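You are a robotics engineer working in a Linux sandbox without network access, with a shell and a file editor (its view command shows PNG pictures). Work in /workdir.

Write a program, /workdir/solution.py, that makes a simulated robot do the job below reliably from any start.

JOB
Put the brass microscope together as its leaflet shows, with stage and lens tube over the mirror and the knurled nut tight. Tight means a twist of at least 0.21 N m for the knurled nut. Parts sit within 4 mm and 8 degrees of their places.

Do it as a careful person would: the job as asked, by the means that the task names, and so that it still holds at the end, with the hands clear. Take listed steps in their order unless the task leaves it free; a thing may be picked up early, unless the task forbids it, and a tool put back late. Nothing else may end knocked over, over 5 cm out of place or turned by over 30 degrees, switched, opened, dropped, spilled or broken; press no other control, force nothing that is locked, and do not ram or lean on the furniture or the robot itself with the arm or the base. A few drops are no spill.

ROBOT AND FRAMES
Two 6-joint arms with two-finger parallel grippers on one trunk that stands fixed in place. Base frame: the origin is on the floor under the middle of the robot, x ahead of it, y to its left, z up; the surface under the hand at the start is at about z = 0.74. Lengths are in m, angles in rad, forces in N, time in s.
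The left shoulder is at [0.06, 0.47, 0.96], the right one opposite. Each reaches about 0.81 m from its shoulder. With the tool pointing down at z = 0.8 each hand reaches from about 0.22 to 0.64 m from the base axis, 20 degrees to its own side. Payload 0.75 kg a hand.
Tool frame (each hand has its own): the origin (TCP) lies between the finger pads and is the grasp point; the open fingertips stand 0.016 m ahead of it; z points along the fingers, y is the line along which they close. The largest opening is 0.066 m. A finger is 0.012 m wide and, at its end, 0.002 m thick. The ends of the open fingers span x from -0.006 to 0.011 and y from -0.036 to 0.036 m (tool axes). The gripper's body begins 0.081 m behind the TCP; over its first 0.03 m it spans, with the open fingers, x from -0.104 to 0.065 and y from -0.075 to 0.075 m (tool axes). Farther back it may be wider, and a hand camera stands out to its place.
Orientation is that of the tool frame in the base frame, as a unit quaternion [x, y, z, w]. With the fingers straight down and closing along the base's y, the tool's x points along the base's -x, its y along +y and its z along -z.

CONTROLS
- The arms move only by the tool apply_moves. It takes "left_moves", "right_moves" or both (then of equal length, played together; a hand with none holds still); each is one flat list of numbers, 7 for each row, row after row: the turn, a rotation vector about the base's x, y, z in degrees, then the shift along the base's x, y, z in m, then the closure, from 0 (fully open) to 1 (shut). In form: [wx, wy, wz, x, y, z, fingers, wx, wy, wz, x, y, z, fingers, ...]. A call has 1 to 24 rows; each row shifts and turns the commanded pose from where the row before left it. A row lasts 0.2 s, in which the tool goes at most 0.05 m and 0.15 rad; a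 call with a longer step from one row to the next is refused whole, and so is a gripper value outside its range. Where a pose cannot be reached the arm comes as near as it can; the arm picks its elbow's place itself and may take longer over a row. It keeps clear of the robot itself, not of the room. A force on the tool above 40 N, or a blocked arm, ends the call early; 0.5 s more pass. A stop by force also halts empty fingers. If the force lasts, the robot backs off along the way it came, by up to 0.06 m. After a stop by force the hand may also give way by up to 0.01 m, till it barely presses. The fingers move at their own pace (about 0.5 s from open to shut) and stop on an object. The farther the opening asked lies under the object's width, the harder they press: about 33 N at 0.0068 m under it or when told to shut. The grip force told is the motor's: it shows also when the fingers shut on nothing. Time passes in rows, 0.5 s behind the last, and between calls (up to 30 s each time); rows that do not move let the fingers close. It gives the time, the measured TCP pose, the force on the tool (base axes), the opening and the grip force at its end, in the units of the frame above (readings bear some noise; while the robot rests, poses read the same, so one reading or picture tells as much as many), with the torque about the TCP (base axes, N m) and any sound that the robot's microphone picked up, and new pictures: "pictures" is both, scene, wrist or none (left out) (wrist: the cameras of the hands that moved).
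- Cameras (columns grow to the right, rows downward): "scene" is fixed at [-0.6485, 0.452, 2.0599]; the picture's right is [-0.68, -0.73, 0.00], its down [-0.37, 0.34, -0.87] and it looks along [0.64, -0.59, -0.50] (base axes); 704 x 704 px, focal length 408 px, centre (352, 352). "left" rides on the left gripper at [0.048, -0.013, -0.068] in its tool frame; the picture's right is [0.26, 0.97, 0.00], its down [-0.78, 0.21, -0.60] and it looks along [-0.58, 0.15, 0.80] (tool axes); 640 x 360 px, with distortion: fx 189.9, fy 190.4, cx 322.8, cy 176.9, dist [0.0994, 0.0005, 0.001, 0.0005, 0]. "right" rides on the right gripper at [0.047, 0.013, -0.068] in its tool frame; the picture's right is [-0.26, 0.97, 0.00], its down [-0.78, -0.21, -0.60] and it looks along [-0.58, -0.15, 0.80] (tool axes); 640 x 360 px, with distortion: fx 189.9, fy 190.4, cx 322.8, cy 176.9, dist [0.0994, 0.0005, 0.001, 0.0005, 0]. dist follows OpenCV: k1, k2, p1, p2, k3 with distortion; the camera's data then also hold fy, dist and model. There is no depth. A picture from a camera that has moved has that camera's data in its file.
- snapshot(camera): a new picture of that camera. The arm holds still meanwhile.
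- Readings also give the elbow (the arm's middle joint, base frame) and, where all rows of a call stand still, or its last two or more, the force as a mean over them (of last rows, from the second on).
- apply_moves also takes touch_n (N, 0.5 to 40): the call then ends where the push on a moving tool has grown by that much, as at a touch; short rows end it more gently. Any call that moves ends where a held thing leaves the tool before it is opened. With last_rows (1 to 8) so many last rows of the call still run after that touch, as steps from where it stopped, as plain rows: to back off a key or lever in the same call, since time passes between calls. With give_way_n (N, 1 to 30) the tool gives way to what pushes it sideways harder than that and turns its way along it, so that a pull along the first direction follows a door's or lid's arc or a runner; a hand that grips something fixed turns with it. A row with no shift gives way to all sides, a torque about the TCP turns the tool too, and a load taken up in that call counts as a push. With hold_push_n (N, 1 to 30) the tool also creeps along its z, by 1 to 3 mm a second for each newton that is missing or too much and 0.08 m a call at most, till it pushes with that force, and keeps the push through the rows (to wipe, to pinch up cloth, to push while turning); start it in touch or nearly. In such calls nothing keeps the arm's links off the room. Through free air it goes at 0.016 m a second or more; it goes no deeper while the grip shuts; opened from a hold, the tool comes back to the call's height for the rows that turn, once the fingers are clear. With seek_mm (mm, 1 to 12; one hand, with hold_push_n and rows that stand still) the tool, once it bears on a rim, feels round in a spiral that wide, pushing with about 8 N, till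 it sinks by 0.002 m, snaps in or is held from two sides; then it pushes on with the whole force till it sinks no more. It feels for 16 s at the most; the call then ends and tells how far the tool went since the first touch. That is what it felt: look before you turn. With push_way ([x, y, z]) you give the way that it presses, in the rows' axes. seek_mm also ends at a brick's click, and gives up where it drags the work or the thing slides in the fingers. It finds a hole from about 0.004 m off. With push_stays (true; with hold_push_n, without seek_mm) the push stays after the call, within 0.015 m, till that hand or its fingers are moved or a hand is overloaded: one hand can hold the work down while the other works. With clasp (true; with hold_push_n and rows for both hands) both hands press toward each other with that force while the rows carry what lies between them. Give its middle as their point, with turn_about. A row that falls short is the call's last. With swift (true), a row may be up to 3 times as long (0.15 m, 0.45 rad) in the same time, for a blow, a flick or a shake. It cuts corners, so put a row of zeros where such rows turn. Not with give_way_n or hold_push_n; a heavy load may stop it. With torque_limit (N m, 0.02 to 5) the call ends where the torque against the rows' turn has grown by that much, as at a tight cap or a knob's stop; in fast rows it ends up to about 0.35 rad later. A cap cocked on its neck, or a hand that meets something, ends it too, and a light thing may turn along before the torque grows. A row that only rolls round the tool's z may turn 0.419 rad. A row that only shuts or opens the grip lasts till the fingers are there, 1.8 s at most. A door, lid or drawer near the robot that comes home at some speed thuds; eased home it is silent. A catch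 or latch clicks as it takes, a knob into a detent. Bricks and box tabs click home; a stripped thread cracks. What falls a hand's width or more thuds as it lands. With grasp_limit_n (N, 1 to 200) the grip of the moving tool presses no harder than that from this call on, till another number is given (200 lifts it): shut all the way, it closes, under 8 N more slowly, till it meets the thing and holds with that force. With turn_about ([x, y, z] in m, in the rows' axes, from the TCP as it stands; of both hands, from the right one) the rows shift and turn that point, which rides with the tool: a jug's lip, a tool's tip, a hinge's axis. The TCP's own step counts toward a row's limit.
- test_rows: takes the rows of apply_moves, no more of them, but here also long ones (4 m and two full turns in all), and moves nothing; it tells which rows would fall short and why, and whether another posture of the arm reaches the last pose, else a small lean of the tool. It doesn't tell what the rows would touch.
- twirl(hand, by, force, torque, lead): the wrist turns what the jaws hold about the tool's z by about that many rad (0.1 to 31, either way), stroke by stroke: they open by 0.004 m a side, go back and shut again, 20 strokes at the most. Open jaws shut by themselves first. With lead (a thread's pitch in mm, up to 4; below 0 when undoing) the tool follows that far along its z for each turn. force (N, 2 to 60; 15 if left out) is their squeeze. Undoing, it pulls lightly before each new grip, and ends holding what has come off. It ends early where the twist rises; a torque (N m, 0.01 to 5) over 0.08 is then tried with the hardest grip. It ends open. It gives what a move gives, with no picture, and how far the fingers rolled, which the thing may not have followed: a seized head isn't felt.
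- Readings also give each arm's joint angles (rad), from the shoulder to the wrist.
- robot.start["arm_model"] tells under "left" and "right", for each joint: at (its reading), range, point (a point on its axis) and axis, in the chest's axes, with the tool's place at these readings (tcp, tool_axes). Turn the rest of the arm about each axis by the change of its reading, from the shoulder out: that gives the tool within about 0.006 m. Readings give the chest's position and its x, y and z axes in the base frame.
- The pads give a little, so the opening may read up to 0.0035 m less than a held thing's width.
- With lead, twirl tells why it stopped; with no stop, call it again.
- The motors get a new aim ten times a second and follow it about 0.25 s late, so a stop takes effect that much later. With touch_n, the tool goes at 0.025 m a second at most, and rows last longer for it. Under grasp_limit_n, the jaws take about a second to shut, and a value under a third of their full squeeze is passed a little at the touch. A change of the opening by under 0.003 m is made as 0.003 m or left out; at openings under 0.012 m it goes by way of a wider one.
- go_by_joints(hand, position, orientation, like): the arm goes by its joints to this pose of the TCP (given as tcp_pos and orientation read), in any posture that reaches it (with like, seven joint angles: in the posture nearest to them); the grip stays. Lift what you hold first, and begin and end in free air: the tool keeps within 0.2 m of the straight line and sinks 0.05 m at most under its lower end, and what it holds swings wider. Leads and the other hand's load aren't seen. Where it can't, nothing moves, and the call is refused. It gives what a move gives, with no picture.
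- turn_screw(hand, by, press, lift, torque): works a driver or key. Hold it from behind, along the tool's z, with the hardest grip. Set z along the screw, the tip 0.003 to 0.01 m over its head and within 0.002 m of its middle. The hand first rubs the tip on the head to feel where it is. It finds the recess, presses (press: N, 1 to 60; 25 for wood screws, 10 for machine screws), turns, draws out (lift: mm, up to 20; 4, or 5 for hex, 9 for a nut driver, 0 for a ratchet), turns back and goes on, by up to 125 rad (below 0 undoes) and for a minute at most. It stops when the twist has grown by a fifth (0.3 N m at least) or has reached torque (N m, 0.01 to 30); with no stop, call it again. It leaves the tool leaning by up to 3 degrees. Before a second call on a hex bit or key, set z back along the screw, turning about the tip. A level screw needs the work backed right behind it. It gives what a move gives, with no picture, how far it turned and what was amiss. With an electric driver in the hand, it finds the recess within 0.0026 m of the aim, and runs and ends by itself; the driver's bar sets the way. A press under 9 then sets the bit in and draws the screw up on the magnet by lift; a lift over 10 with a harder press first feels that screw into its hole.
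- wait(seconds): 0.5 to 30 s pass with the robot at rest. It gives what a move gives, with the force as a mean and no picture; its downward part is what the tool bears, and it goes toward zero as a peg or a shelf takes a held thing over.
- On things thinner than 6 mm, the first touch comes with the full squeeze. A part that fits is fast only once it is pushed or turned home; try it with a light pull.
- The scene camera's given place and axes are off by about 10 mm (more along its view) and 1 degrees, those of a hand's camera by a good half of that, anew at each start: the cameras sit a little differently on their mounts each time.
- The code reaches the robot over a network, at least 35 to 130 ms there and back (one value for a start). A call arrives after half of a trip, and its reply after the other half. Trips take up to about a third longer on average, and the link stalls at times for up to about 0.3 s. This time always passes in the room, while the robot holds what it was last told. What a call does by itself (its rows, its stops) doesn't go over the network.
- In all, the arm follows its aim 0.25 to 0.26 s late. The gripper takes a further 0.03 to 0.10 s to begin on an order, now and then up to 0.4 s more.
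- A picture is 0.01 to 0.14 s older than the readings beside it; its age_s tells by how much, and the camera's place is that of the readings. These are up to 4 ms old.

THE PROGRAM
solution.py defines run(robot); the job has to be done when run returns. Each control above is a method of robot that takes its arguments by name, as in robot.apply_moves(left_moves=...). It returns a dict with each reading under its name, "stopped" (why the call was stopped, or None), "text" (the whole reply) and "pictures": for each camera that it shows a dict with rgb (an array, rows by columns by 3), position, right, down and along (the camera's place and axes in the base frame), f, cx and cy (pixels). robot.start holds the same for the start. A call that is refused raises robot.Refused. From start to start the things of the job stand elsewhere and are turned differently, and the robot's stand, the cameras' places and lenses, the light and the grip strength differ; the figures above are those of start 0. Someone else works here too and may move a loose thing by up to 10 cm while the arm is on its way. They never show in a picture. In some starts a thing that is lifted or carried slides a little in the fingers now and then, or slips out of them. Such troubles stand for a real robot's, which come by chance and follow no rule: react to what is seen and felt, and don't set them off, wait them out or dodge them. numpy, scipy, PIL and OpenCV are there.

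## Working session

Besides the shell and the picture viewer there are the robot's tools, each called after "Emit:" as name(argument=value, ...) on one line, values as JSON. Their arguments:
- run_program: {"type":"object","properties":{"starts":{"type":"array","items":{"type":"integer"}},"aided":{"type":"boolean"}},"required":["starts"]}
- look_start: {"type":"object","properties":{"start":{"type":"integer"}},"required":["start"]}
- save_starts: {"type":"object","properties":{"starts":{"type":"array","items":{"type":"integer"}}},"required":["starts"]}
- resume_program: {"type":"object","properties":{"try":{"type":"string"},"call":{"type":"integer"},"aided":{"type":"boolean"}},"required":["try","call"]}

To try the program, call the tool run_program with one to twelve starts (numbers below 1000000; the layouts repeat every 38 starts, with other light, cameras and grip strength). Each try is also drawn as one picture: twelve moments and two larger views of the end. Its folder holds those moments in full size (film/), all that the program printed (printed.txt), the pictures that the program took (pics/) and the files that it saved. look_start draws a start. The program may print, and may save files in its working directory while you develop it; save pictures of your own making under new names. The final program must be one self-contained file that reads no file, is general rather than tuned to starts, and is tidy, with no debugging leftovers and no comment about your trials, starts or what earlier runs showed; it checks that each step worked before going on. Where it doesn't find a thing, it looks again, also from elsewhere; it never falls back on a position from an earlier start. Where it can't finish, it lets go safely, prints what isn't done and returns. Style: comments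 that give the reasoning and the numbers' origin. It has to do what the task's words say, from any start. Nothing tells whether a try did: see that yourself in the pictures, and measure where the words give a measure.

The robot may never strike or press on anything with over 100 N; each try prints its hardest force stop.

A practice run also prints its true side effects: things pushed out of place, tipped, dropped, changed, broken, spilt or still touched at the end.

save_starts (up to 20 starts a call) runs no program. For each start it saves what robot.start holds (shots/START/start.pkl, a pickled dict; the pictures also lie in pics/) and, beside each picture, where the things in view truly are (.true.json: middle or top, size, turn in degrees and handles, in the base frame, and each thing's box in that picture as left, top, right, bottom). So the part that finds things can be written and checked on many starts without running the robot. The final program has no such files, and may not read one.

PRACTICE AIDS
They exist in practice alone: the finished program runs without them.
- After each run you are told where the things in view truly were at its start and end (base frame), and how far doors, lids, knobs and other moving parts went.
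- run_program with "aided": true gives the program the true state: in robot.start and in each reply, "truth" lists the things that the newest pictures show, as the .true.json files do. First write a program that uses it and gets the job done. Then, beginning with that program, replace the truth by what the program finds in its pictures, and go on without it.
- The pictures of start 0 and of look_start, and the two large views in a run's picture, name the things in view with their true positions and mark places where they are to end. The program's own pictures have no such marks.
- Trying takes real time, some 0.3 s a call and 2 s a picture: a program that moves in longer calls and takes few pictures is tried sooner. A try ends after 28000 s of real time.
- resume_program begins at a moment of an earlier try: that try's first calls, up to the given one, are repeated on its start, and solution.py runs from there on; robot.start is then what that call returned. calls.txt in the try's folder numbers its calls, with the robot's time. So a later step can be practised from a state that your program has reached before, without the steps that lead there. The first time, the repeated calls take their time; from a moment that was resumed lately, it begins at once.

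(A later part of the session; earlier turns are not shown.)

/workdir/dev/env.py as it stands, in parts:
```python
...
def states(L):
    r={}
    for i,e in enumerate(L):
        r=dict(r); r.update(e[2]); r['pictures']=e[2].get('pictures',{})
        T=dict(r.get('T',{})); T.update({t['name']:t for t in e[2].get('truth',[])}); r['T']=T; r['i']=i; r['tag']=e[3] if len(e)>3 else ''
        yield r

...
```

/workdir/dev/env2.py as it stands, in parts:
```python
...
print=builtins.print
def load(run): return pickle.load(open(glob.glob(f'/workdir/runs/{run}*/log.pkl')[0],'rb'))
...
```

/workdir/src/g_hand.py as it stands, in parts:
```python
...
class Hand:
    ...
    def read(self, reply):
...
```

```bash
cd /workdir; cat src/j_sight.py src/k_job.py
```

```text
# ------------------------------------------------------------------ looking about
def in_pads(local, turn, move):
    """The covariance of a held part that shifts between the pads; the deviations go by the tool's axes."""
    change = carry_change(inv(local) @ shift(*FINGERTIP - (0, 0, 9 * MM)))
    return change @ spread(np.multiply(turn, DEG), np.multiply(move, MM)) @ change.T


class Sight(Rig):
    """Takes the hands about the table, and keeps the belief in step with their pictures."""
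    GOOD = 0.4  # the share of a thing's outline that has to show

    def __init__(self, robot):
        super().__init__(robot)
        self.clutter, self.table = np.zeros((0, 3)), np.zeros(CELLS, bool)
        self.random = np.random.default_rng(0)

    def scene(self):
        return Scene(self.hands, {name: self.belief.place(name) for name in self.belief.things()}, self.clutter, self.table)

    def travel(self, hand, tool, gap=None):
        goal = hand.joints_for(tool)
        if hand.arm.room(goal) < -0.08:
            raise Trouble(f"the {hand.side} hand can't reach that far")
        carried = hand.holds and (hand.holds, self.belief.local[hand.holds])
        way = self.scene().way(hand, goal, max(hand.gap, gap or 0), carried)
        if gap:
            hand.closure = max(0, 1 - gap / FULL_GAP)
        hand.follow(way, 0.025 if carried else 0.04)

    def park(self, hand):
        """High up in front of its own shoulder, clear of the work and of the other arm."""
        tool = pose(aimed(0, np.pi), hand.arm.shoulder * (1, 0.95, 1) + (0.22, 0, 0.06))
        if norm((hand.place - tool)[:3, 3]) > 0.05:
            self.travel(hand, tool)

    def go(self, hand, tool, gap=None):
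        for other in self.hands.values():
            if other is not hand:
                self.park(other)
        self.travel(hand, tool, gap)

    def stand(self, name, place, turn=3 * DEG, move=4 * MM):
        """Believe that a thing rests on the table at about this place."""
        rest = max(PARTS[name].rests, key=lambda rest: rest[2, :3] @ place[2, :3])
        place = pose(rot(z=heading(place @ inv(rest))) @ rest[:3, :3], np.r_[place[:2, 3], rest[2, 3]])
        axes = carry_change(pose(place[:3, :3].T))
        self.belief.add(name, None, place, np.zeros((6, 6)))
        self.belief.loosen(name, axes @ spread((0.1 * DEG, 0.1 * DEG, turn), (move, move, 0.3 * MM)) @ axes.T)

    def register(self, view, wanted=()):
        """Correct the belief by the things in a view, and tell which of them showed."""
        belief, shown = self.belief, []
        for name in belief.things():
            fit = self.fit(view, name)
            if belief.parent[name] == view.side:
                # From so near, the picture tells a small tilt worse than the way of taking hold did.
                slide = in_pads(belief.local[name], (2, 12, 3), (4, 1, 4))
                free = self.fit(view, name, slide)
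                if free.score > max(self.GOOD, fit.score + 0.06):
                    belief.loosen(name, slide)
                    fit = self.fit(view, name)
            elif name in wanted and (fit.score < 0.6 or fit.surprise > 25):
                nudge = spread(np.array([2, 2, 8]) * DEG, np.array([6, 6, 3]) * MM)
                if self.fit(view, name, nudge).score > max(self.GOOD, fit.score + 0.1):
                    belief.loosen(name, nudge)
                    fit = self.fit(view, name)
            if fit.score > self.GOOD and fit.count > 25:
                self.take_in(view, name, fit)
                shown.append(name)
        return shown

    def look(self, hand, *wanted):
        """Take a picture, in which the wanted things have to be where they are believed to be."""
        shown = self.register(self.picture(hand), wanted)
        missing = [name for name in wanted if name not in shown]
        if missing:
            raise Trouble(f"the {missing[0]} isn't where it was", *missing)

    def viewpoints(self, hand, target, count):
        """Tool poses from which the camera looks at a point, and which differ as much as they can."""
        around, roll, away, height = self.random.uniform((0, 0, 0.03, 0.27), (7, 7, 0.24, 0.32), (1500, 4)).T
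        eyes = np.c_[target[0] + away * np.cos(around), target[1] + away * np.sin(around), TABLE + height]
        cameras = about(2, around) @ about(1, np.pi + np.arctan2(away, height)) @ about(2, roll)
        cameras[:, :3, 3] = eyes
        tools = cameras @ inv(mount(hand.side))
        joints = hand.joints_for(tools)
        fine = ((hand.arm.room(joints) > 0.15) & (np.abs(joints[:, 3]) < 0.9) & (np.abs(joints[:, 5]) < 2.3)
                & (lean_of(tools) < 42 * DEG) & (eyes[:, 0] > 0.17) & (tools[:, 2, 3] > 0.95))
        if "foot" in self.belief.things():
            # The leaflet stands behind the post.
            fine &= apply(inv(self.belief.place("foot")), eyes)[:, 0] > -0.03
        tools, marks = tools[fine], np.c_[eyes, 0.04 * joints][fine]
        scene, chosen = self.scene(), []
        apart = 1 + norm(marks - marks.mean(0))
        while len(chosen) < count and apart.max(initial=0) > 0:
            number = apart.argmax()
            if scene.clearance(hand, hand.joints_for(tools[number]), FULL_GAP) > 18 * MM:
                chosen.append(tools[number])
                apart = np.minimum(apart, norm(marks - marks[number]))
            apart[number] = 0
        return sorted(chosen, key=lambda tool: hand.joints_for(tool)[5])

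    def tour(self, hand, target, count):
        """Pictures of a point from several sides."""
        views = []
        for tool in self.viewpoints(hand, target, count):
            self.go(hand, tool, FULL_GAP)
            views.append(self.picture(hand))
            self.register(views[-1])
        return views

    def find_foot(self, hand):
        """A first picture of the foot takes out most of an arm's error."""
        self.go(hand, pose(aimed(15 * DEG, np.pi + (0.3 if hand.side == "left" else -0.5)),
                           (0.27, 0.14 if hand.side == "left" else -0.06, 0.98)), FULL_GAP)
        view = self.picture(hand)
        if "foot" not in self.belief.things():
            self.stand("foot", true_pose("foot", self.robot.T[TN["foot"]]))
        self.register(view)
        return view

    def survey(self):
        views = []
        for hand, aside in zip(self.hands.values(), ((0.08, -0.18, 0), (0.06, 0.23, 0))):
            views.append(self.find_foot(hand))
            for name in PARTS:
                if name not in self.belief.things() and TN[name] in self.robot.T:
                    self.find(name, look=False)
            views += self.tour(hand, apply(self.belief.place("foot"), (0.04, 0, 0)), 4)
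            views += self.tour(hand, apply(self.belief.place("foot"), aside), 3)
        F = self.belief.place("foot") @ shift(0.043)
        g = CORNER + CELL * np.stack(np.meshgrid(*[np.arange(n) for n in CELLS], indexing='ij'), -1)
        loc = apply(inv(F), np.dstack([g, np.full(g.shape[:2], TABLE)]))
        self.table = (loc[..., 0] < 0.225) & (loc[..., 0] > -0.19) & (loc[..., 1] > -0.275) & (loc[..., 1] < 0.35)
        cl = [apply(F, (-0.2 - 0.36 * z, y, z)) for y in np.arange(-0.21, 0.22, 0.01) for z in np.arange(0, 0.27, 0.01)]
        self.clutter = np.array(cl + [apply(F, (x, 0.385, z)) for x in np.arange(-0.17, -0.04, 0.01) for z in np.arange(0, 0.15, 0.01)])

    def find(self, name, near=None, look=True):
        if look:
            near = self.belief.place("foot")[:3, 3] if near is None else near
            self.belief.forget(name)
            hand = min(self.hands.values(), key=lambda hand: norm(hand.arm.shoulder - near))
            self.tour(hand, near, 4)
            self.robot.snapshot(camera="scene")
        t = self.robot.T[TN[name]]; T = true_pose(name, t)
        if look: print('FIND', name, t)
        if t.get('tilt', 0) > 20: raise SystemExit('lying')
        if T[2, 3] > TABLE + 0.003:
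            self.belief.add(name, None, T, np.zeros((6, 6))); self.belief.loosen(name, spread(2 * DEG, 3 * MM))
        else:
            self.stand(name, T)
        if 'block' in self.belief.things() and 'mirror' in self.belief.things():
            B = self.belief.place('block')
            if norm((B @ about(2, np.pi) @ PEG_HOLE - self.belief.place('mirror'))[:3, 3]) < 0.02: self.stand('block', B @ about(2, np.pi))


# ------------------------------------------------------------------ the job
GRIP_FORCE = 30  # N
# The job asks for 0.21 N m; the wrist's friction blurs the reading by about 0.06.
TWIST = 0.34
PITCH = 1.2 * MM
DRAG = 11  # N, the foot's friction on the table
ANY_TURN = np.inf


class Job(Sight):
    def __init__(self, robot):
        super().__init__(robot)
        self.foot_placed = self.tight = False

    def fetch(self, move):
        hand, name, belief = move.hand, move.name, self.belief
        tool = move.start.place @ move.grip.tool
        grip = inv(belief.place(name)) @ tool
        self.go(hand, raised(tool, self.scene().lift_for(name)), move.grip.width + SPARE)
        for height, tolerance in ((15 * MM, 2.5 * MM), (0, 1.2 * MM)):
            self.look(hand, name)
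            if norm((belief.place(name) @ grip - tool)[:3, 3]) > 12 * MM:
                raise Trouble(f"the {name} has been moved")
            off = hand.steer(raised(belief.place(name) @ grip, height), tolerance)
        if norm(off[:2]) > 4 * MM or off[2] > 5.5 * MM:
            raise Trouble(f"the fingers didn't get round the {name}", name)
        hand.shut(GRIP_FORCE)
        if not min(hold.width for hold in PARTS[name].holds) - 5 * MM < hand.gap < move.grip.width + 4 * MM:
            hand.set_gap(move.grip.width + SPARE)
            raise Trouble(f"the fingers missed the {name}", name)
        hand.holds = name
        belief.hang(name, hand.side)
        # The pads bring the part to their middle and square it up.
        belief.loosen(name, in_pads(belief.local[name], (2, 0.7, 2 if move.grip.firm else 8), (0.5, 2, 0.5)))
        self.look(hand)

    def lift(self, hand):
        if hand.low:
            hand.rise(self.scene().lift_for(hand.holds))
            self.look(hand)

    def release(self, hand, onto):
        name, belief = hand.holds, self.belief
        hand.step(hand.place, hand.place, push=0)
        hand.holds = None
        if onto is None:
            self.stand(name, belief.place(name))
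        else:
            belief.hang(name, onto)
            belief.loosen(name, spread(1.5 * DEG, 1 * MM))
        hand.set_gap(hand.gap + SPARE + 2 * MM)
        hand.rise(self.scene().lift_for(name) if name == "foot" else HOVER)
        self.look(hand, name)

    def slide(self, hand, goal):
        """Drag the foot over the table bit by bit, as long as the post stays between the pads."""
        belief, force = self.belief, DRAG
        for _ in range(12):
            before = belief.place("foot")
            hand.drag(goal @ inv(belief.local["foot"]), force)
            belief.loosen("foot", in_pads(belief.local["foot"], (1, 1, 2), (2, 0.3, 2)))
            belief.know(None, "foot", belief.place("foot") @ shift(z=TABLE - belief.place("foot")[2, 3]), ANY_TURN, (np.inf, np.inf, MM))
            self.look(hand)
            left, gone = (norm((belief.place("foot") - place)[:2, 3]) for place in (goal, before))
            crept = norm(apply(inv(belief.local["foot"]), FINGERTIP - (0, 0, PARTS["foot"].holds[0].depth))[:2])
            print('   drag', len(self.robot.log), f'left {left*1000:.1f} gone {gone*1000:.1f} crept {crept*1000:.1f} force {force}', self.robot.T[TN['foot']]['centre'], self.robot.T[TN['foot']]['yaw'])
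            if left < 8 * MM or crept > 4.5 * MM:
                break
            if gone < 0.6 * min(left + gone, 25 * MM):
                force = min(force + 3, 2 * DRAG)
        self.release(hand, None)

    def set_down(self, hand, place):
        name, belief = hand.holds, self.belief
        self.lift(hand)
        self.go(hand, raised(place, 30 * MM) @ inv(belief.local[name]))
        self.look(hand)
        tool = place @ inv(belief.local[name])
        hand.steer(raised(tool, 5 * MM), 2.5 * MM)
        for _ in range(8):
            height = hand.place[2, 3]
            hand.step(tool, tool, push=8 * MM)
            if height - hand.place[2, 3] < 0.8 * MM and height < tool[2, 3] + 4 * MM:
                break
        self.release(hand, None)

    def insert(self, hand, base, seat):
        """Let the held part down into its seat, a pose in the base's frame."""
        name, belief = hand.holds, self.belief
        part = PARTS[name]

        def off():
            return change_from(belief.place(base) @ seat, belief.place(name))[3:]

        def tool(height, aim=(0, 0, 0)):
            return belief.place(base) @ seat @ pose(rot(z=aim[2]), (*aim[:2], height)) @ inv(belief.local[name])

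        if norm(off()[:2]) < 3 * MM and off()[2] < part.snug - 3 * MM:
            hand.steer(tool(off()[2]), point=belief.local[name][:3, 3])
        else:
            self.lift(hand)
            self.go(hand, tool(part.travel + ABOVE_ENTRY))
            for height, tolerance in ((10 * MM, 2 * MM), (4 * MM, 0.8 * MM)):
                self.look(hand, base)
                hand.steer(tool(part.travel + height), tolerance, belief.local[name][:3, 3])
            print('   at entry', len(self.robot.log), off() * 1000)
        aim = last = np.zeros(3)
        stalls = 0
        for _ in range(70):
            height = off()[2]
            inside = height < part.snug - 3 * MM
            hand.step(tool(height, last), tool(height, aim), push=(8 + min(stalls, 12 if inside else 4)) * MM)
            last = aim
            print('     ', len(self.robot.log), stalls, off() * 1000, aim * 1000, difference(hand.reading, hand.command) * U)
            if height - off()[2] > 0.8 * MM:
                if off()[2] < part.snug - 3 * MM:
                    belief.know(base, name, seat @ shift(z=off()[2]), ANY_TURN, (0.5 * MM, 0.5 * MM, np.inf))
                    aim = last = np.zeros(3)
                    stalls = 0
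                continue
            if height < 3 * MM:
                break
            if stalls % 10 == 1:
                if abs(height - part.snug) < 2.5 * MM:
                    belief.know(base, name, seat @ shift(z=part.snug), ANY_TURN, (np.inf, np.inf, 0.5 * MM))
                self.look(hand)
            # It stands on a rim: rub to and fro over the hole's likely place, ever wider, and rock a square hole.
            reach = 0.45 * MM * np.sqrt(stalls)
            aim = np.array([reach * np.cos(2.4 * stalls), reach * np.sin(2.4 * stalls), 0 if part.round else 2 * DEG * np.sin(1.3 * stalls)])
            stalls += 1
            if stalls > 35:
                break
        if off()[2] > 3 * MM:
            raise Trouble(f"the {name} didn't go in")
        self.release(hand, "foot" if base != "block" else base)

    def carry_out(self, move):
        hand, name, belief = move.hand, move.name, self.belief
        # A round part was planned for as if it stood turned towards the hand.
        end = move.end.place @ inv(move.start.place) @ belief.place(name)
        base = {"seat": PARTS[name].base, "block": "block", "table": None}[move.onto]
        seat = inv(belief.place(base)) @ end
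        if move.onto == "seat":
            seat = shift(*(PARTS[name].seat - PARTS[base].seat)[:3, 3]) @ about(2, heading(seat))
        if not hand.holds:
            self.fetch(move)
        if name == "foot":
            self.slide(hand, end)
        elif base is None:
            self.set_down(hand, end)
        else:
            self.insert(hand, base, seat)

    def tighten(self):
        belief, scene, grip = self.belief, self.scene(), TURNING_GRIP
        hand = max(self.hands.values(), key=lambda hand: scene.turning_room(hand, belief.place("foot")))
        way = hand.arm.signs[5]  # of the last joint, clockwise as seen from above

        def over_nut(roll):
            """The tool on the screw's axis, with its last joint at this angle."""
            tool = belief.place("foot") @ shift(z=belief.between("foot", "nut")[0][2, 3]) @ grip.tool
            return tool @ about(2, roll - way * hand.joints_for(tool)[5])

        self.go(hand, raised(over_nut(0), HOVER), grip.width + SPARE)
        self.look(hand, "nut")
        hand.steer(raised(over_nut(0), 15 * MM), 2 * MM)
        for stroke in range(14):
            self.look(hand, "nut")
            hand.roll(-2.7 - way * hand.joints[5], 0.4, rest=2)
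            off = hand.steer(over_nut(-2.7), 1 * MM)
            hand.shut(15)
            before = hand.joints[5]
            print('   stroke', stroke, len(self.robot.log), off * 1000, 'gap', hand.gap, 'nut z', belief.between("foot", "nut")[0][:3, 3] * 1000, self.robot.T[TN['nut']])
            if abs(hand.gap + 1.5 * MM - grip.width) > 3.5 * MM:
                hand.set_gap(grip.width + SPARE)
                raise Trouble("the fingers missed the nut", "nut")
            reply = hand.roll(5.4, 0.2, torque_limit=0.12)
            print('      ', reply['stopped'], hand.joints[5], hand.twist)
            if reply["stopped"]:
                hand.shut(GRIP_FORCE)
                while way * hand.joints[5] < 2.7 and not self.tight:
                    hand.roll(0.04, rest=2)
                    print('        ', hand.joints[5], hand.twist, difference(hand.reading, hand.command) * U)
                    self.tight = -hand.twist > TWIST
                    if change_from(hand.reading, hand.command)[2] > 0.4: raise SystemExit('lead')
                hand.roll(change_from(hand.command, hand.reading)[2])
            belief.local["nut"] = belief.local["nut"] @ shift(z=-PITCH * abs(hand.joints[5] - before) / (2 * np.pi))
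            belief.loosen("nut", spread(0.3 * DEG, np.array([0.2, 0.2, 0.5]) * MM))
            hand.set_gap(grip.width + 12 * MM)
            if self.tight:
                break
        hand.rise(HOVER)
        self.look(hand, "nut")
        if not self.tight:
            raise Trouble("the nut doesn't get tight")

    def advance(self):
        """Do the next thing; False when nothing is left."""
        scene = self.scene()
        held = [hand.holds for hand in self.hands.values() if hand.holds]
        due = next((name for name in ORDER if not scene.seated(name)), None)
        if not held and not self.tight and due in ("tube", "eyepiece", None):
            self.robot.tag = 'tighten'
            self.tighten()
            return True
        if due is None:
            return False
        if held:
            move = scene.plan(due) if held == [due] else scene.relay(held[0], list(scene.takes(held[0])))
        else:
            move = None if self.foot_placed else scene.plan_foot()
            self.foot_placed = move is None
            move = move or scene.plan(due)
            move = move and scene.with_foresight(move)
        if move is None:
            raise SystemExit(f"no hand can bring the {due} to its place")
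        self.robot.tag = move.name
        print('MOVE', len(self.robot.log), move.hand.side, move.name, move.onto, f'lean {lean_of(move.end.place @ move.grip.tool) / DEG:.0f}', difference(move.start.place, move.end.place) * U)
        self.carry_out(move)
        print('  rests', change_from(self.scene().seat_of(move.name), self.belief.place(move.name)) * U if move.onto == 'seat' else difference(move.end.place, self.belief.place(move.name)) * U, self.robot.T[TN[move.name]])
        return True

    def recover(self, trouble):
        places = {name: self.belief.place(name)[:3, 3] for name in trouble.names}
        for hand in self.hands.values():
            if hand.holds in trouble.names:
                self.belief.forget(hand.holds)
                hand.holds = None
                hand.set_gap(FULL_GAP / 2)
            if hand.holds:
                self.lift(hand)
            elif hand.low:
                hand.rise(HOVER)
        for name, place in places.items():
            self.find(name, place)

    def work(self):
        self.robot.tag = 'survey'
        self.survey()
        last, troubles = None, 0
        for _ in range(40):
            try:
                if last:
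                    self.robot.tag = 'recover'
                    self.recover(last)
                    last = None
                if not self.advance():
                    break
            except Trouble as trouble:
                print('TROUBLE', len(self.robot.log), trouble)
                last, troubles = trouble, troubles + 1
                if troubles > 6: break
        for hand in self.hands.values():
            self.park(hand)
```

```bash
cd /workdir; cat dev/main.py dev/rec.py dev/build.sh dev/env2.py dev/over.py dev/plansim.py dev/samples.py dev/calls.py dev/crop.py dev/e12.py; ls runs; du -sh runs; df -h /workdir
```

```text
def run(robot):
    import traceback
    R=Rec(robot); job=Job(R); R.states=[]
    fit0=job.fit
    def fit(view,name,*a):
        f=fit0(view,name,*a)
        if f.count>0: R.fits.append((len(R.log)-1,view.side,name,f.outline.pixels.astype(np.float32),f.hits.astype(np.float32),f.score,f.surprise,bool(a)))
        return f
    job.fit=fit
    reg0=job.register
    def register(view,*a):
        out=reg0(view,*a); b=job.belief
        R.states.append((len(R.log)-1,view.side,view.gap,{n:b.place(n) for n in b.parent},dict(b.parent),out,dict(R.T)))
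        return out
    job.register=register
    t0=time.process_time()
    try: job.work(); print('DONE',len(R.log),'cpu',time.process_time()-t0)
    except SystemExit as e: print('EXIT',e)
    except Exception: print(traceback.format_exc())
    finally: R.save(); pickle.dump(R.states,open('states.pkl','wb'))


# ---- development only
import pickle, time
TN={'foot':'microscope foot','stage':'microscope stage','column':'brass column','arm':'microscope arm','nut':'knurled nut','tube':'lens tube','eyepiece':'black eyepiece','mirror':'swivel mirror','block':'optics block'}
np.set_printoptions(precision=2,suppress=True,linewidth=200)
U=np.array([57.3,57.3,57.3,1e3,1e3,1e3])
import builtins
def print(*a):
    with open('dbg.txt','a') as f: builtins.print(*a,file=f)
class Rec:
    def __init__(s,robot):
        s.robot=robot; s.start=robot.start; s.Refused=robot.Refused; s.log=[('start',{},robot.start,'')]; s.tag=''; s.T={}; s.note(robot.start); s.fits=[]; s.last=robot.start
    def note(s,r): s.T.update({t['name']:t for t in r.get('truth',[])})
    def __getattr__(s,name):
        def f(**kw):
            r=getattr(s.robot,name)(**kw); s.log.append((name,kw,r,s.tag)); s.note(r); s.last=r
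            if r.get('stopped') or any('reach' in k for k in r): print('   STOP',len(s.log)-1,name,r.get('stopped'),[r[k] for k in r if 'reach' in k])
            return r
        return f
    def save(s):
        pickle.dump(s.log,open('log.pkl','wb')); pickle.dump(s.fits,open('fits.pkl','wb'))
def true_pose(name,t):
    off={'foot':43.1,'stage':39.6,'arm':32.1}.get(name,0)*MM
    c=np.array(t['centre']); c[2]=0.74 if name!='mirror' and abs(t['foot_top_z'][0]-0.74)<0.0015 else t['foot_top_z'][0]
    return pose(rot(z=(t['yaw']-90)*DEG),c)@shift(-off)
cd /workdir; cat src/[a-z]_*.py dev/rec.py dev/${1:-main}.py > solution.py; python3 -m py_compile solution.py && rm -rf __pycache__ && wc -l solution.py
import glob,pickle,json,sys,time,copy
for _f in sorted(glob.glob('/workdir/src/[a-z]_*.py'))+['/workdir/dev/rec.py']: exec(compile(open(_f).read(),_f,'exec'))
print=builtins.print
def load(run): return pickle.load(open(glob.glob(f'/workdir/runs/{run}*/log.pkl')[0],'rb'))
def shot(s): return pickle.load(open(f'/workdir/shots/{s}/start.pkl','rb'))
def tile(ims,cols,out):
    h=max(i.shape[0] for i in ims); w=max(i.shape[1] for i in ims); rows=(len(ims)+cols-1)//cols
    M=np.zeros((rows*h,cols*w,3),np.uint8)
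    for k,i in enumerate(ims): M[k//cols*h:k//cols*h+i.shape[0],k%cols*w:k%cols*w+i.shape[1]]=i
    cv2.imwrite(out,M)
def measured(r,h):
    t=ARMS[h].tool(np.delete(r[h+'_joint angles'],2)); t[:3,3]=r[h+'_tcp_pos']; return t
def commands(L,h):
    """yields (i, entry, list of commanded joint rows, measured joints)"""
    C=measured(L[0][2],h)
    for i,e in enumerate(L):
        if h+'_tcp_pos' not in e[2]: continue
        rows=[]
        for row in np.reshape(e[1].get(h+'_moves',[]),(-1,7)):
            C=pose(rot(*row[:3]*DEG)@C[:3,:3],C[:3,3]+row[3:6]); rows.append(ARMS[h].joints(C))
        M=measured(e[2],h)
        yield i,e,rows,ARMS[h].joints(M)
        if e[2].get('stopped'): C=M
# usage: over.py out cols scale x0 y0 x1 y1 run:call[r] ...   (fitted outline points: green hit, red miss)
exec(open('/workdir/dev/env2.py').read())
out,cols,scale=sys.argv[1],int(sys.argv[2]),float(sys.argv[3]); x0,y0,x1,y1=map(int,sys.argv[4:8]); ims=[]; cache={}
for a in sys.argv[8:]:
    run,a=a.split(':')
    if run not in cache: cache={run:(load(run),pickle.load(open(glob.glob(f'/workdir/runs/{run}*/fits.pkl')[0],'rb')))}
    L,F=cache[run]
    raw=a.endswith('r'); i=int(a.rstrip('r'))
    while not L[i][2].get('pictures'): i-=1
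    for side,p in L[i][2]['pictures'].items():
        im=cv2.resize(p['rgb'][y0:y1,x0:x1,::-1],None,fx=scale,fy=scale,interpolation=cv2.INTER_CUBIC if scale>=1 else cv2.INTER_AREA); last={}
        for n,s,name,px,hit,score,sur,extra in F:
            if n==i and s==side and not extra: last[name]=(px,hit,score)
        for name,(px,hit,score) in last.items():
            if not raw:
                for (u,v),h in zip(px,hit): cv2.circle(im,(int((u-x0+.5)*scale),int((v-y0+.5)*scale)),1 if scale>1.1 else 0,(0,255,0) if h>0.4 else (0,0,255),-1)
        cv2.putText(im,f'{run[-3:]} {i} {side[0]} {L[i][3]} '+' '.join(f'{n[:3]} {v[2]:.2f}' for n,v in last.items()),(3,14),0,0.45,(0,255,255),1); ims.append(im)
tile(ims,cols,out)
exec(open('/workdir/dev/env2.py').read())
def truth_of(s):
    T={}
    for c in ('scene','left','right'):
        for t in json.load(open(f'/workdir/shots/{s}/pics/000_{c}.true.json'))['things']: T[t['name']]=t
    return T
class Fake:
    def __init__(s,start): s.start=start
def world(s):
    T=truth_of(s); P={n:true_pose(n,T[TN[n]]) for n in PARTS if TN[n] in T}
    if np.dot(P['block'][:3,0],P['mirror'][:3,3]-P['block'][:3,3])<0: P['block']=P['block']@about(2,np.pi)
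    F=P['foot']@shift(0.043)
    g=CORNER+CELL*np.stack(np.meshgrid(*[np.arange(n) for n in CELLS],indexing='ij'),-1)
    loc=apply(inv(F),np.dstack([g,np.full(g.shape[:2],TABLE)]))
    table=(loc[...,0]<0.235)&(loc[...,0]>-0.19)&(loc[...,1]>-0.285)&(loc[...,1]<0.37)
    cl=[apply(F,(-0.2-0.36*z,y,z)) for y in np.arange(-0.21,0.22,0.01) for z in np.arange(0,0.27,0.01)]
    cl+=[apply(F,(x,0.385,z)) for x in np.arange(-0.17,-0.04,0.01) for z in np.arange(0,0.15,0.01)]
    return P,np.array(cl),table

def simulate(s,seed=0):
    t0=time.time(); rig=Rig(Fake(shot(s))); P,cl,table=world(s); out=[]; foot_ok=False
    rng=np.random.default_rng(seed*100+s)
    for n in ORDER:
        if n not in P or (seed and n!='mirror' and rng.random()<0.3):
            base=P.get(n,pose(None,(0.35,P['foot'][1,3]-0.2,TABLE)))
            for k in range(100):
                T=shift(*rng.uniform(-0.07,0.07,2))@base@about(2,rng.uniform(-1,1)); pts=apply(T,PARTS[n].points)
                if table[cells_of(pts)].all() and distance_map(np.vstack([cl]+[apply(P[o],PARTS[o].points) for o in P if o!=n]))[cells_of(pts)].min()>0.015: P[n]=T; break
    try:
      for k in range(25):
        S=Scene(rig.hands,dict(P),cl,table)
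        m=None
        if not foot_ok:
            m=S.plan_foot()
            if m is None: foot_ok=True
        if m is None:
            n=next((n for n in ORDER if not S.seated(n)),None)
            if n is None: break
            m=S.plan(n)
            if m is None: out.append('NOPLAN '+n); P[n]=S.seat_of(n); continue
        want=m; m=S.with_foresight(m)
        if m is None: out.append(f'BLOCKED {want.name} by {want.blockers}'); break
        d=difference(P[m.name],m.end.place); P[m.name]=m.end.place; final=m.name!='foot' and Scene(rig.hands,P,cl,table).seated(m.name); T=m.end.place@m.grip.tool
        out.append(f"{m.hand.side[0].upper()}:{m.name[:3]}{'' if final or m.name=='foot' else '>'+m.onto}{'' if m.grip.firm else '~'}/{lean_of(T)/DEG:.0f}{'^' if T[2,0]>0.01 else ''}"+(f'({d[3]*100:.0f},{d[4]*100:.0f},{d[2]/DEG:.0f},ax{abs(T[0,1]):.1f})' if m.name=='foot' else ''))
      else: out.append('LOOP')
    except Trouble as e: out.append('TROUBLE '+str(e))
    print(s,f'{time.time()-t0:.0f}s',' '.join(out),flush=True)
if __name__=='__main__':
    for a in sys.argv[1:]: simulate(*map(int,a.split('.')))
# labelled pixels from logged runs
exec(open('/workdir/dev/env2.py').read())
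out=[]
rng=np.random.default_rng(0)
for run in sys.argv[1:]:
    L=load(run); d=glob.glob(f'/workdir/runs/{run}*')[0]; S=pickle.load(open(d+'/states.pkl','rb')); F=pickle.load(open(d+'/fits.pkl','rb'))
    woods={s:[] for s in SIDES}
    for n,side,gap,P,par,shown,T in S[:70]:
        v=View(L[n][2]['pictures'][side]); w=v.wood_colour(); woods[side].append(w)
        sc={f[2]:f[5] for f in F if f[0]==n and not f[7]}
        cam=inv(P[side+' camera']); names=[k for k in PARTS if k in P]
        px=np.stack(np.meshgrid(np.arange(0,640,2.),np.arange(0,360,2.)),-1).reshape(-1,2); rays=v.rays(px)
        depth,normal,stuff,owner=cast([(PARTS[k].solids,cam@P[k]) for k in names],rays)
        hid=cv2.dilate(v.cover(fingers(gap),cam@P[side]),np.ones((15,15),np.uint8))[::2,::2].ravel()>0
        R=rays@P[side+' camera'][:3,:3].T; o=P[side+' camera'][:3,3]; t=(TABLE-o[2])/np.minimum(R[:,2],-1e-3); g=o+R*t[:,None]
        c=np.array(S[0][6][TN['foot']]['centre']); on=(g[:,0]>c[0]-0.22)&(g[:,0]<c[0]+0.13)&(g[:,1]>c[1]-0.33)&(g[:,1]<c[1]+0.27)
        lab=np.where(owner<0,np.where(on,WOOD,-1),stuff); good=np.array([sc.get(k,0)>0.5 for k in names]+[True])[owner]
        lab=np.where(good&~hid,lab,-1).reshape(180,320).astype(np.int16)
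        pure=(cv2.erode(lab,np.ones((3,3)))==cv2.dilate(lab,np.ones((3,3))))&(lab>=0)
        edge=cv2.dilate((cv2.erode(lab,np.ones((3,3)))!=cv2.dilate(lab,np.ones((3,3)))).astype(np.uint8),np.ones((3,3)))>0
        nearobj=cv2.dilate(((owner>=0)&good).reshape(180,320).astype(np.uint8),np.ones((5,5)))>0
        sm=cv2.GaussianBlur(v.rgb.astype(np.float32),(0,0),0.7)[::2,::2]
        own=np.array([list(PARTS).index(k) for k in names]+[-1])[owner].reshape(180,320)
        for m in range(7):
          for near in (0,1):
            idx=np.argwhere(pure&(lab==m)&((edge&nearobj)==near))
            for i,j in idx[rng.permutation(len(idx))[:80]]: out.append((m,near,own[i,j],*sm[i,j],*w,n))
    for s in SIDES:
        w=np.array(woods[s]); print(run,s,'green',np.percentile(w[:,1],[5,25,50,75,95]),'log r/b',np.percentile(np.log(w[:,0]/w[:,2]),[5,25,50,75,95]),'log r/g',np.percentile(np.log(w[:,0]/w[:,1]),[5,50,95]))
np.save('/workdir/dev/samples.npy',np.array(out,np.float32))
exec(open('/workdir/dev/env2.py').read())
L=load(sys.argv[1]); a,b=int(sys.argv[2]),int(sys.argv[3])
for h in SIDES:
    C=None
    for i,e,rows,q in commands(L,h):
        if rows: C=rows[-1]
        if not a<=i<=b or not rows: continue
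        r=e[2]; T=ARMS[h].tool(q)
        print(h[0],i,len(rows),'p',(T[:3,3]*1000).round(1),'q',q.round(2),'lead',(difference(T,ARMS[h].tool(C))*U).round(1),'F',np.round(r[h+'_ft_force'],0),'tw %.2f'%(T[:3,2]@r[h+'_ft_torque']),'gap %.1f'%(r[h+'_finger_gap']*1000),'P' if r.get('pictures') else '',r.get('stopped') or '',r.get('sound') or r.get('sounds') or '')
# usage: crop.py out name max run...   crops round the fitted outline of one thing, raw and with hits
exec(open('/workdir/dev/env2.py').read())
out,name,most=sys.argv[1],sys.argv[2],int(sys.argv[3]); items=[]
for run in sys.argv[4:]:
    L=load(run); F=pickle.load(open(glob.glob(f'/workdir/runs/{run}*/fits.pkl')[0],'rb')); seen={}
    for n,s,nm,px,hit,score,sur,extra in F:
        if nm==name and not extra and len(px)>60: seen[n]=(L[n][2]['pictures'][s]['rgb'],px,hit,score,n,run)
    items+=list(seen.values())
items.sort(key=lambda i:i[3]); items=[items[int(k)] for k in np.linspace(0,len(items)-1,min(most,len(items)))]
ims=[]
for rgb,px,hit,score,n,run in items:
    c=(px.min(0)+px.max(0))/2; h=(px.max(0)-px.min(0)).max()/2+8; k=250/(2*h)
    M=np.array([[k,0,125-k*c[0]],[0,k,125-k*c[1]]]); im=cv2.warpAffine(rgb[...,::-1].copy(),M,(250,250),flags=cv2.INTER_CUBIC); o=im.copy()
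    for p,hh in zip(px@M[:,:2].T+M[:,2],hit): cv2.circle(o,(int(p[0]),int(p[1])),1,(0,255,0) if hh>0.4 else (0,0,255),-1)
    cv2.putText(im,f'{run[-3:]} {n} {score:.2f}',(3,14),0,0.5,(0,255,255),1); ims+=[im,o]
tile(ims,6,out)
def run(robot):
    R=Rec(robot); rig=Rig(R); h=rig.hands['right']; h.closure=1.0
    def show(tag,r=None):
        r=h.play([],rest=2,picture=True); R.snapshot(camera='scene'); n,f,a=(R.T[TN[k]] for k in ('nut','foot','arm'))
        print(tag,'roll %.1f'%(h.joints[5]/DEG),'tw %.2f'%h.twist,'gap %.1f'%(h.gap*1000),(h.reading[:3,3]*1000).round(1),'F',r['right_ft_force'],'nut',n['yaw'],n['centre'],'foot',f['yaw'],f['centre'],f['tilt'],'arm',a['yaw'],a['tilt'],r.get('sound'))
    try:
        h.shut(7); show('light')
        for k in range(9):
            h.roll(0.2,0.1,rest=1); t=h.twist; show('l %.2f'%t)
        h.shut(200); show('hard')
        for k in range(16):
            h.roll(0.05,rest=1); t=h.twist; show('h %.2f'%t)
        for k in range(12):
            h.roll(-0.05,rest=1); t=h.twist; show('b %.2f'%t)
    except Trouble as e: print(e)
    R.save()
002_start1
004_start0
005_start0
006_start0
007_start2
008_start13
008_start22
008_start8
009_start2
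010_start2
010_start5
011_start11
011_start2
011_start5
012_start2
012_start5
013_start14
013_start40
014_start2
015_start2
015_start9
016_start9
017_start9
018_start9
019_start1
019_start3
019_start4
019_start6
019_start7
019_start9
020_start6
1.9G	runs
Filesystem      Size  Used Avail Use% Mounted on
/dev/vda        252G  3.6G   78G   5% /
```

```bash
cd /workdir; export OMP_NUM_THREADS=1 OPENBLAS_NUM_THREADS=1; python3 - <<'E'
exec(open('/workdir/dev/env2.py').read())
S=pickle.load(open('runs/019_start1/states.pkl','rb'))
print([ (s[0],s[1][0],len(s[5])) for s in S[:24]])
E
python3 dev/over.py pics/o.png 3 1 0 0 640 360 $(python3 - <<'E'
import pickle
S=pickle.load(open('/workdir/runs/019_start1/states.pkl','rb'))
print(' '.join(f'019_start1:{s[0]}' for s in S[:15]))
E
)
```

```text
[(3, 'l', 1), (6, 'l', 9), (8, 'l', 5), (11, 'l', 7), (13, 'l', 5), (16, 'l', 9), (18, 'l', 8), (21, 'l', 3), (24, 'r', 7), (27, 'r', 5), (29, 'r', 5), (32, 'r', 4), (34, 'r', 5), (37, 'r', 2), (39, 'r', 7), (41, 'r', 5), (44, 'l', 3), (53, 'l', 3), (64, 'l', 1), (67, 'l', 1), (70, 'l', 1), (73, 'l', 1), (76, 'l', 2), (79, 'l', 3)]
```

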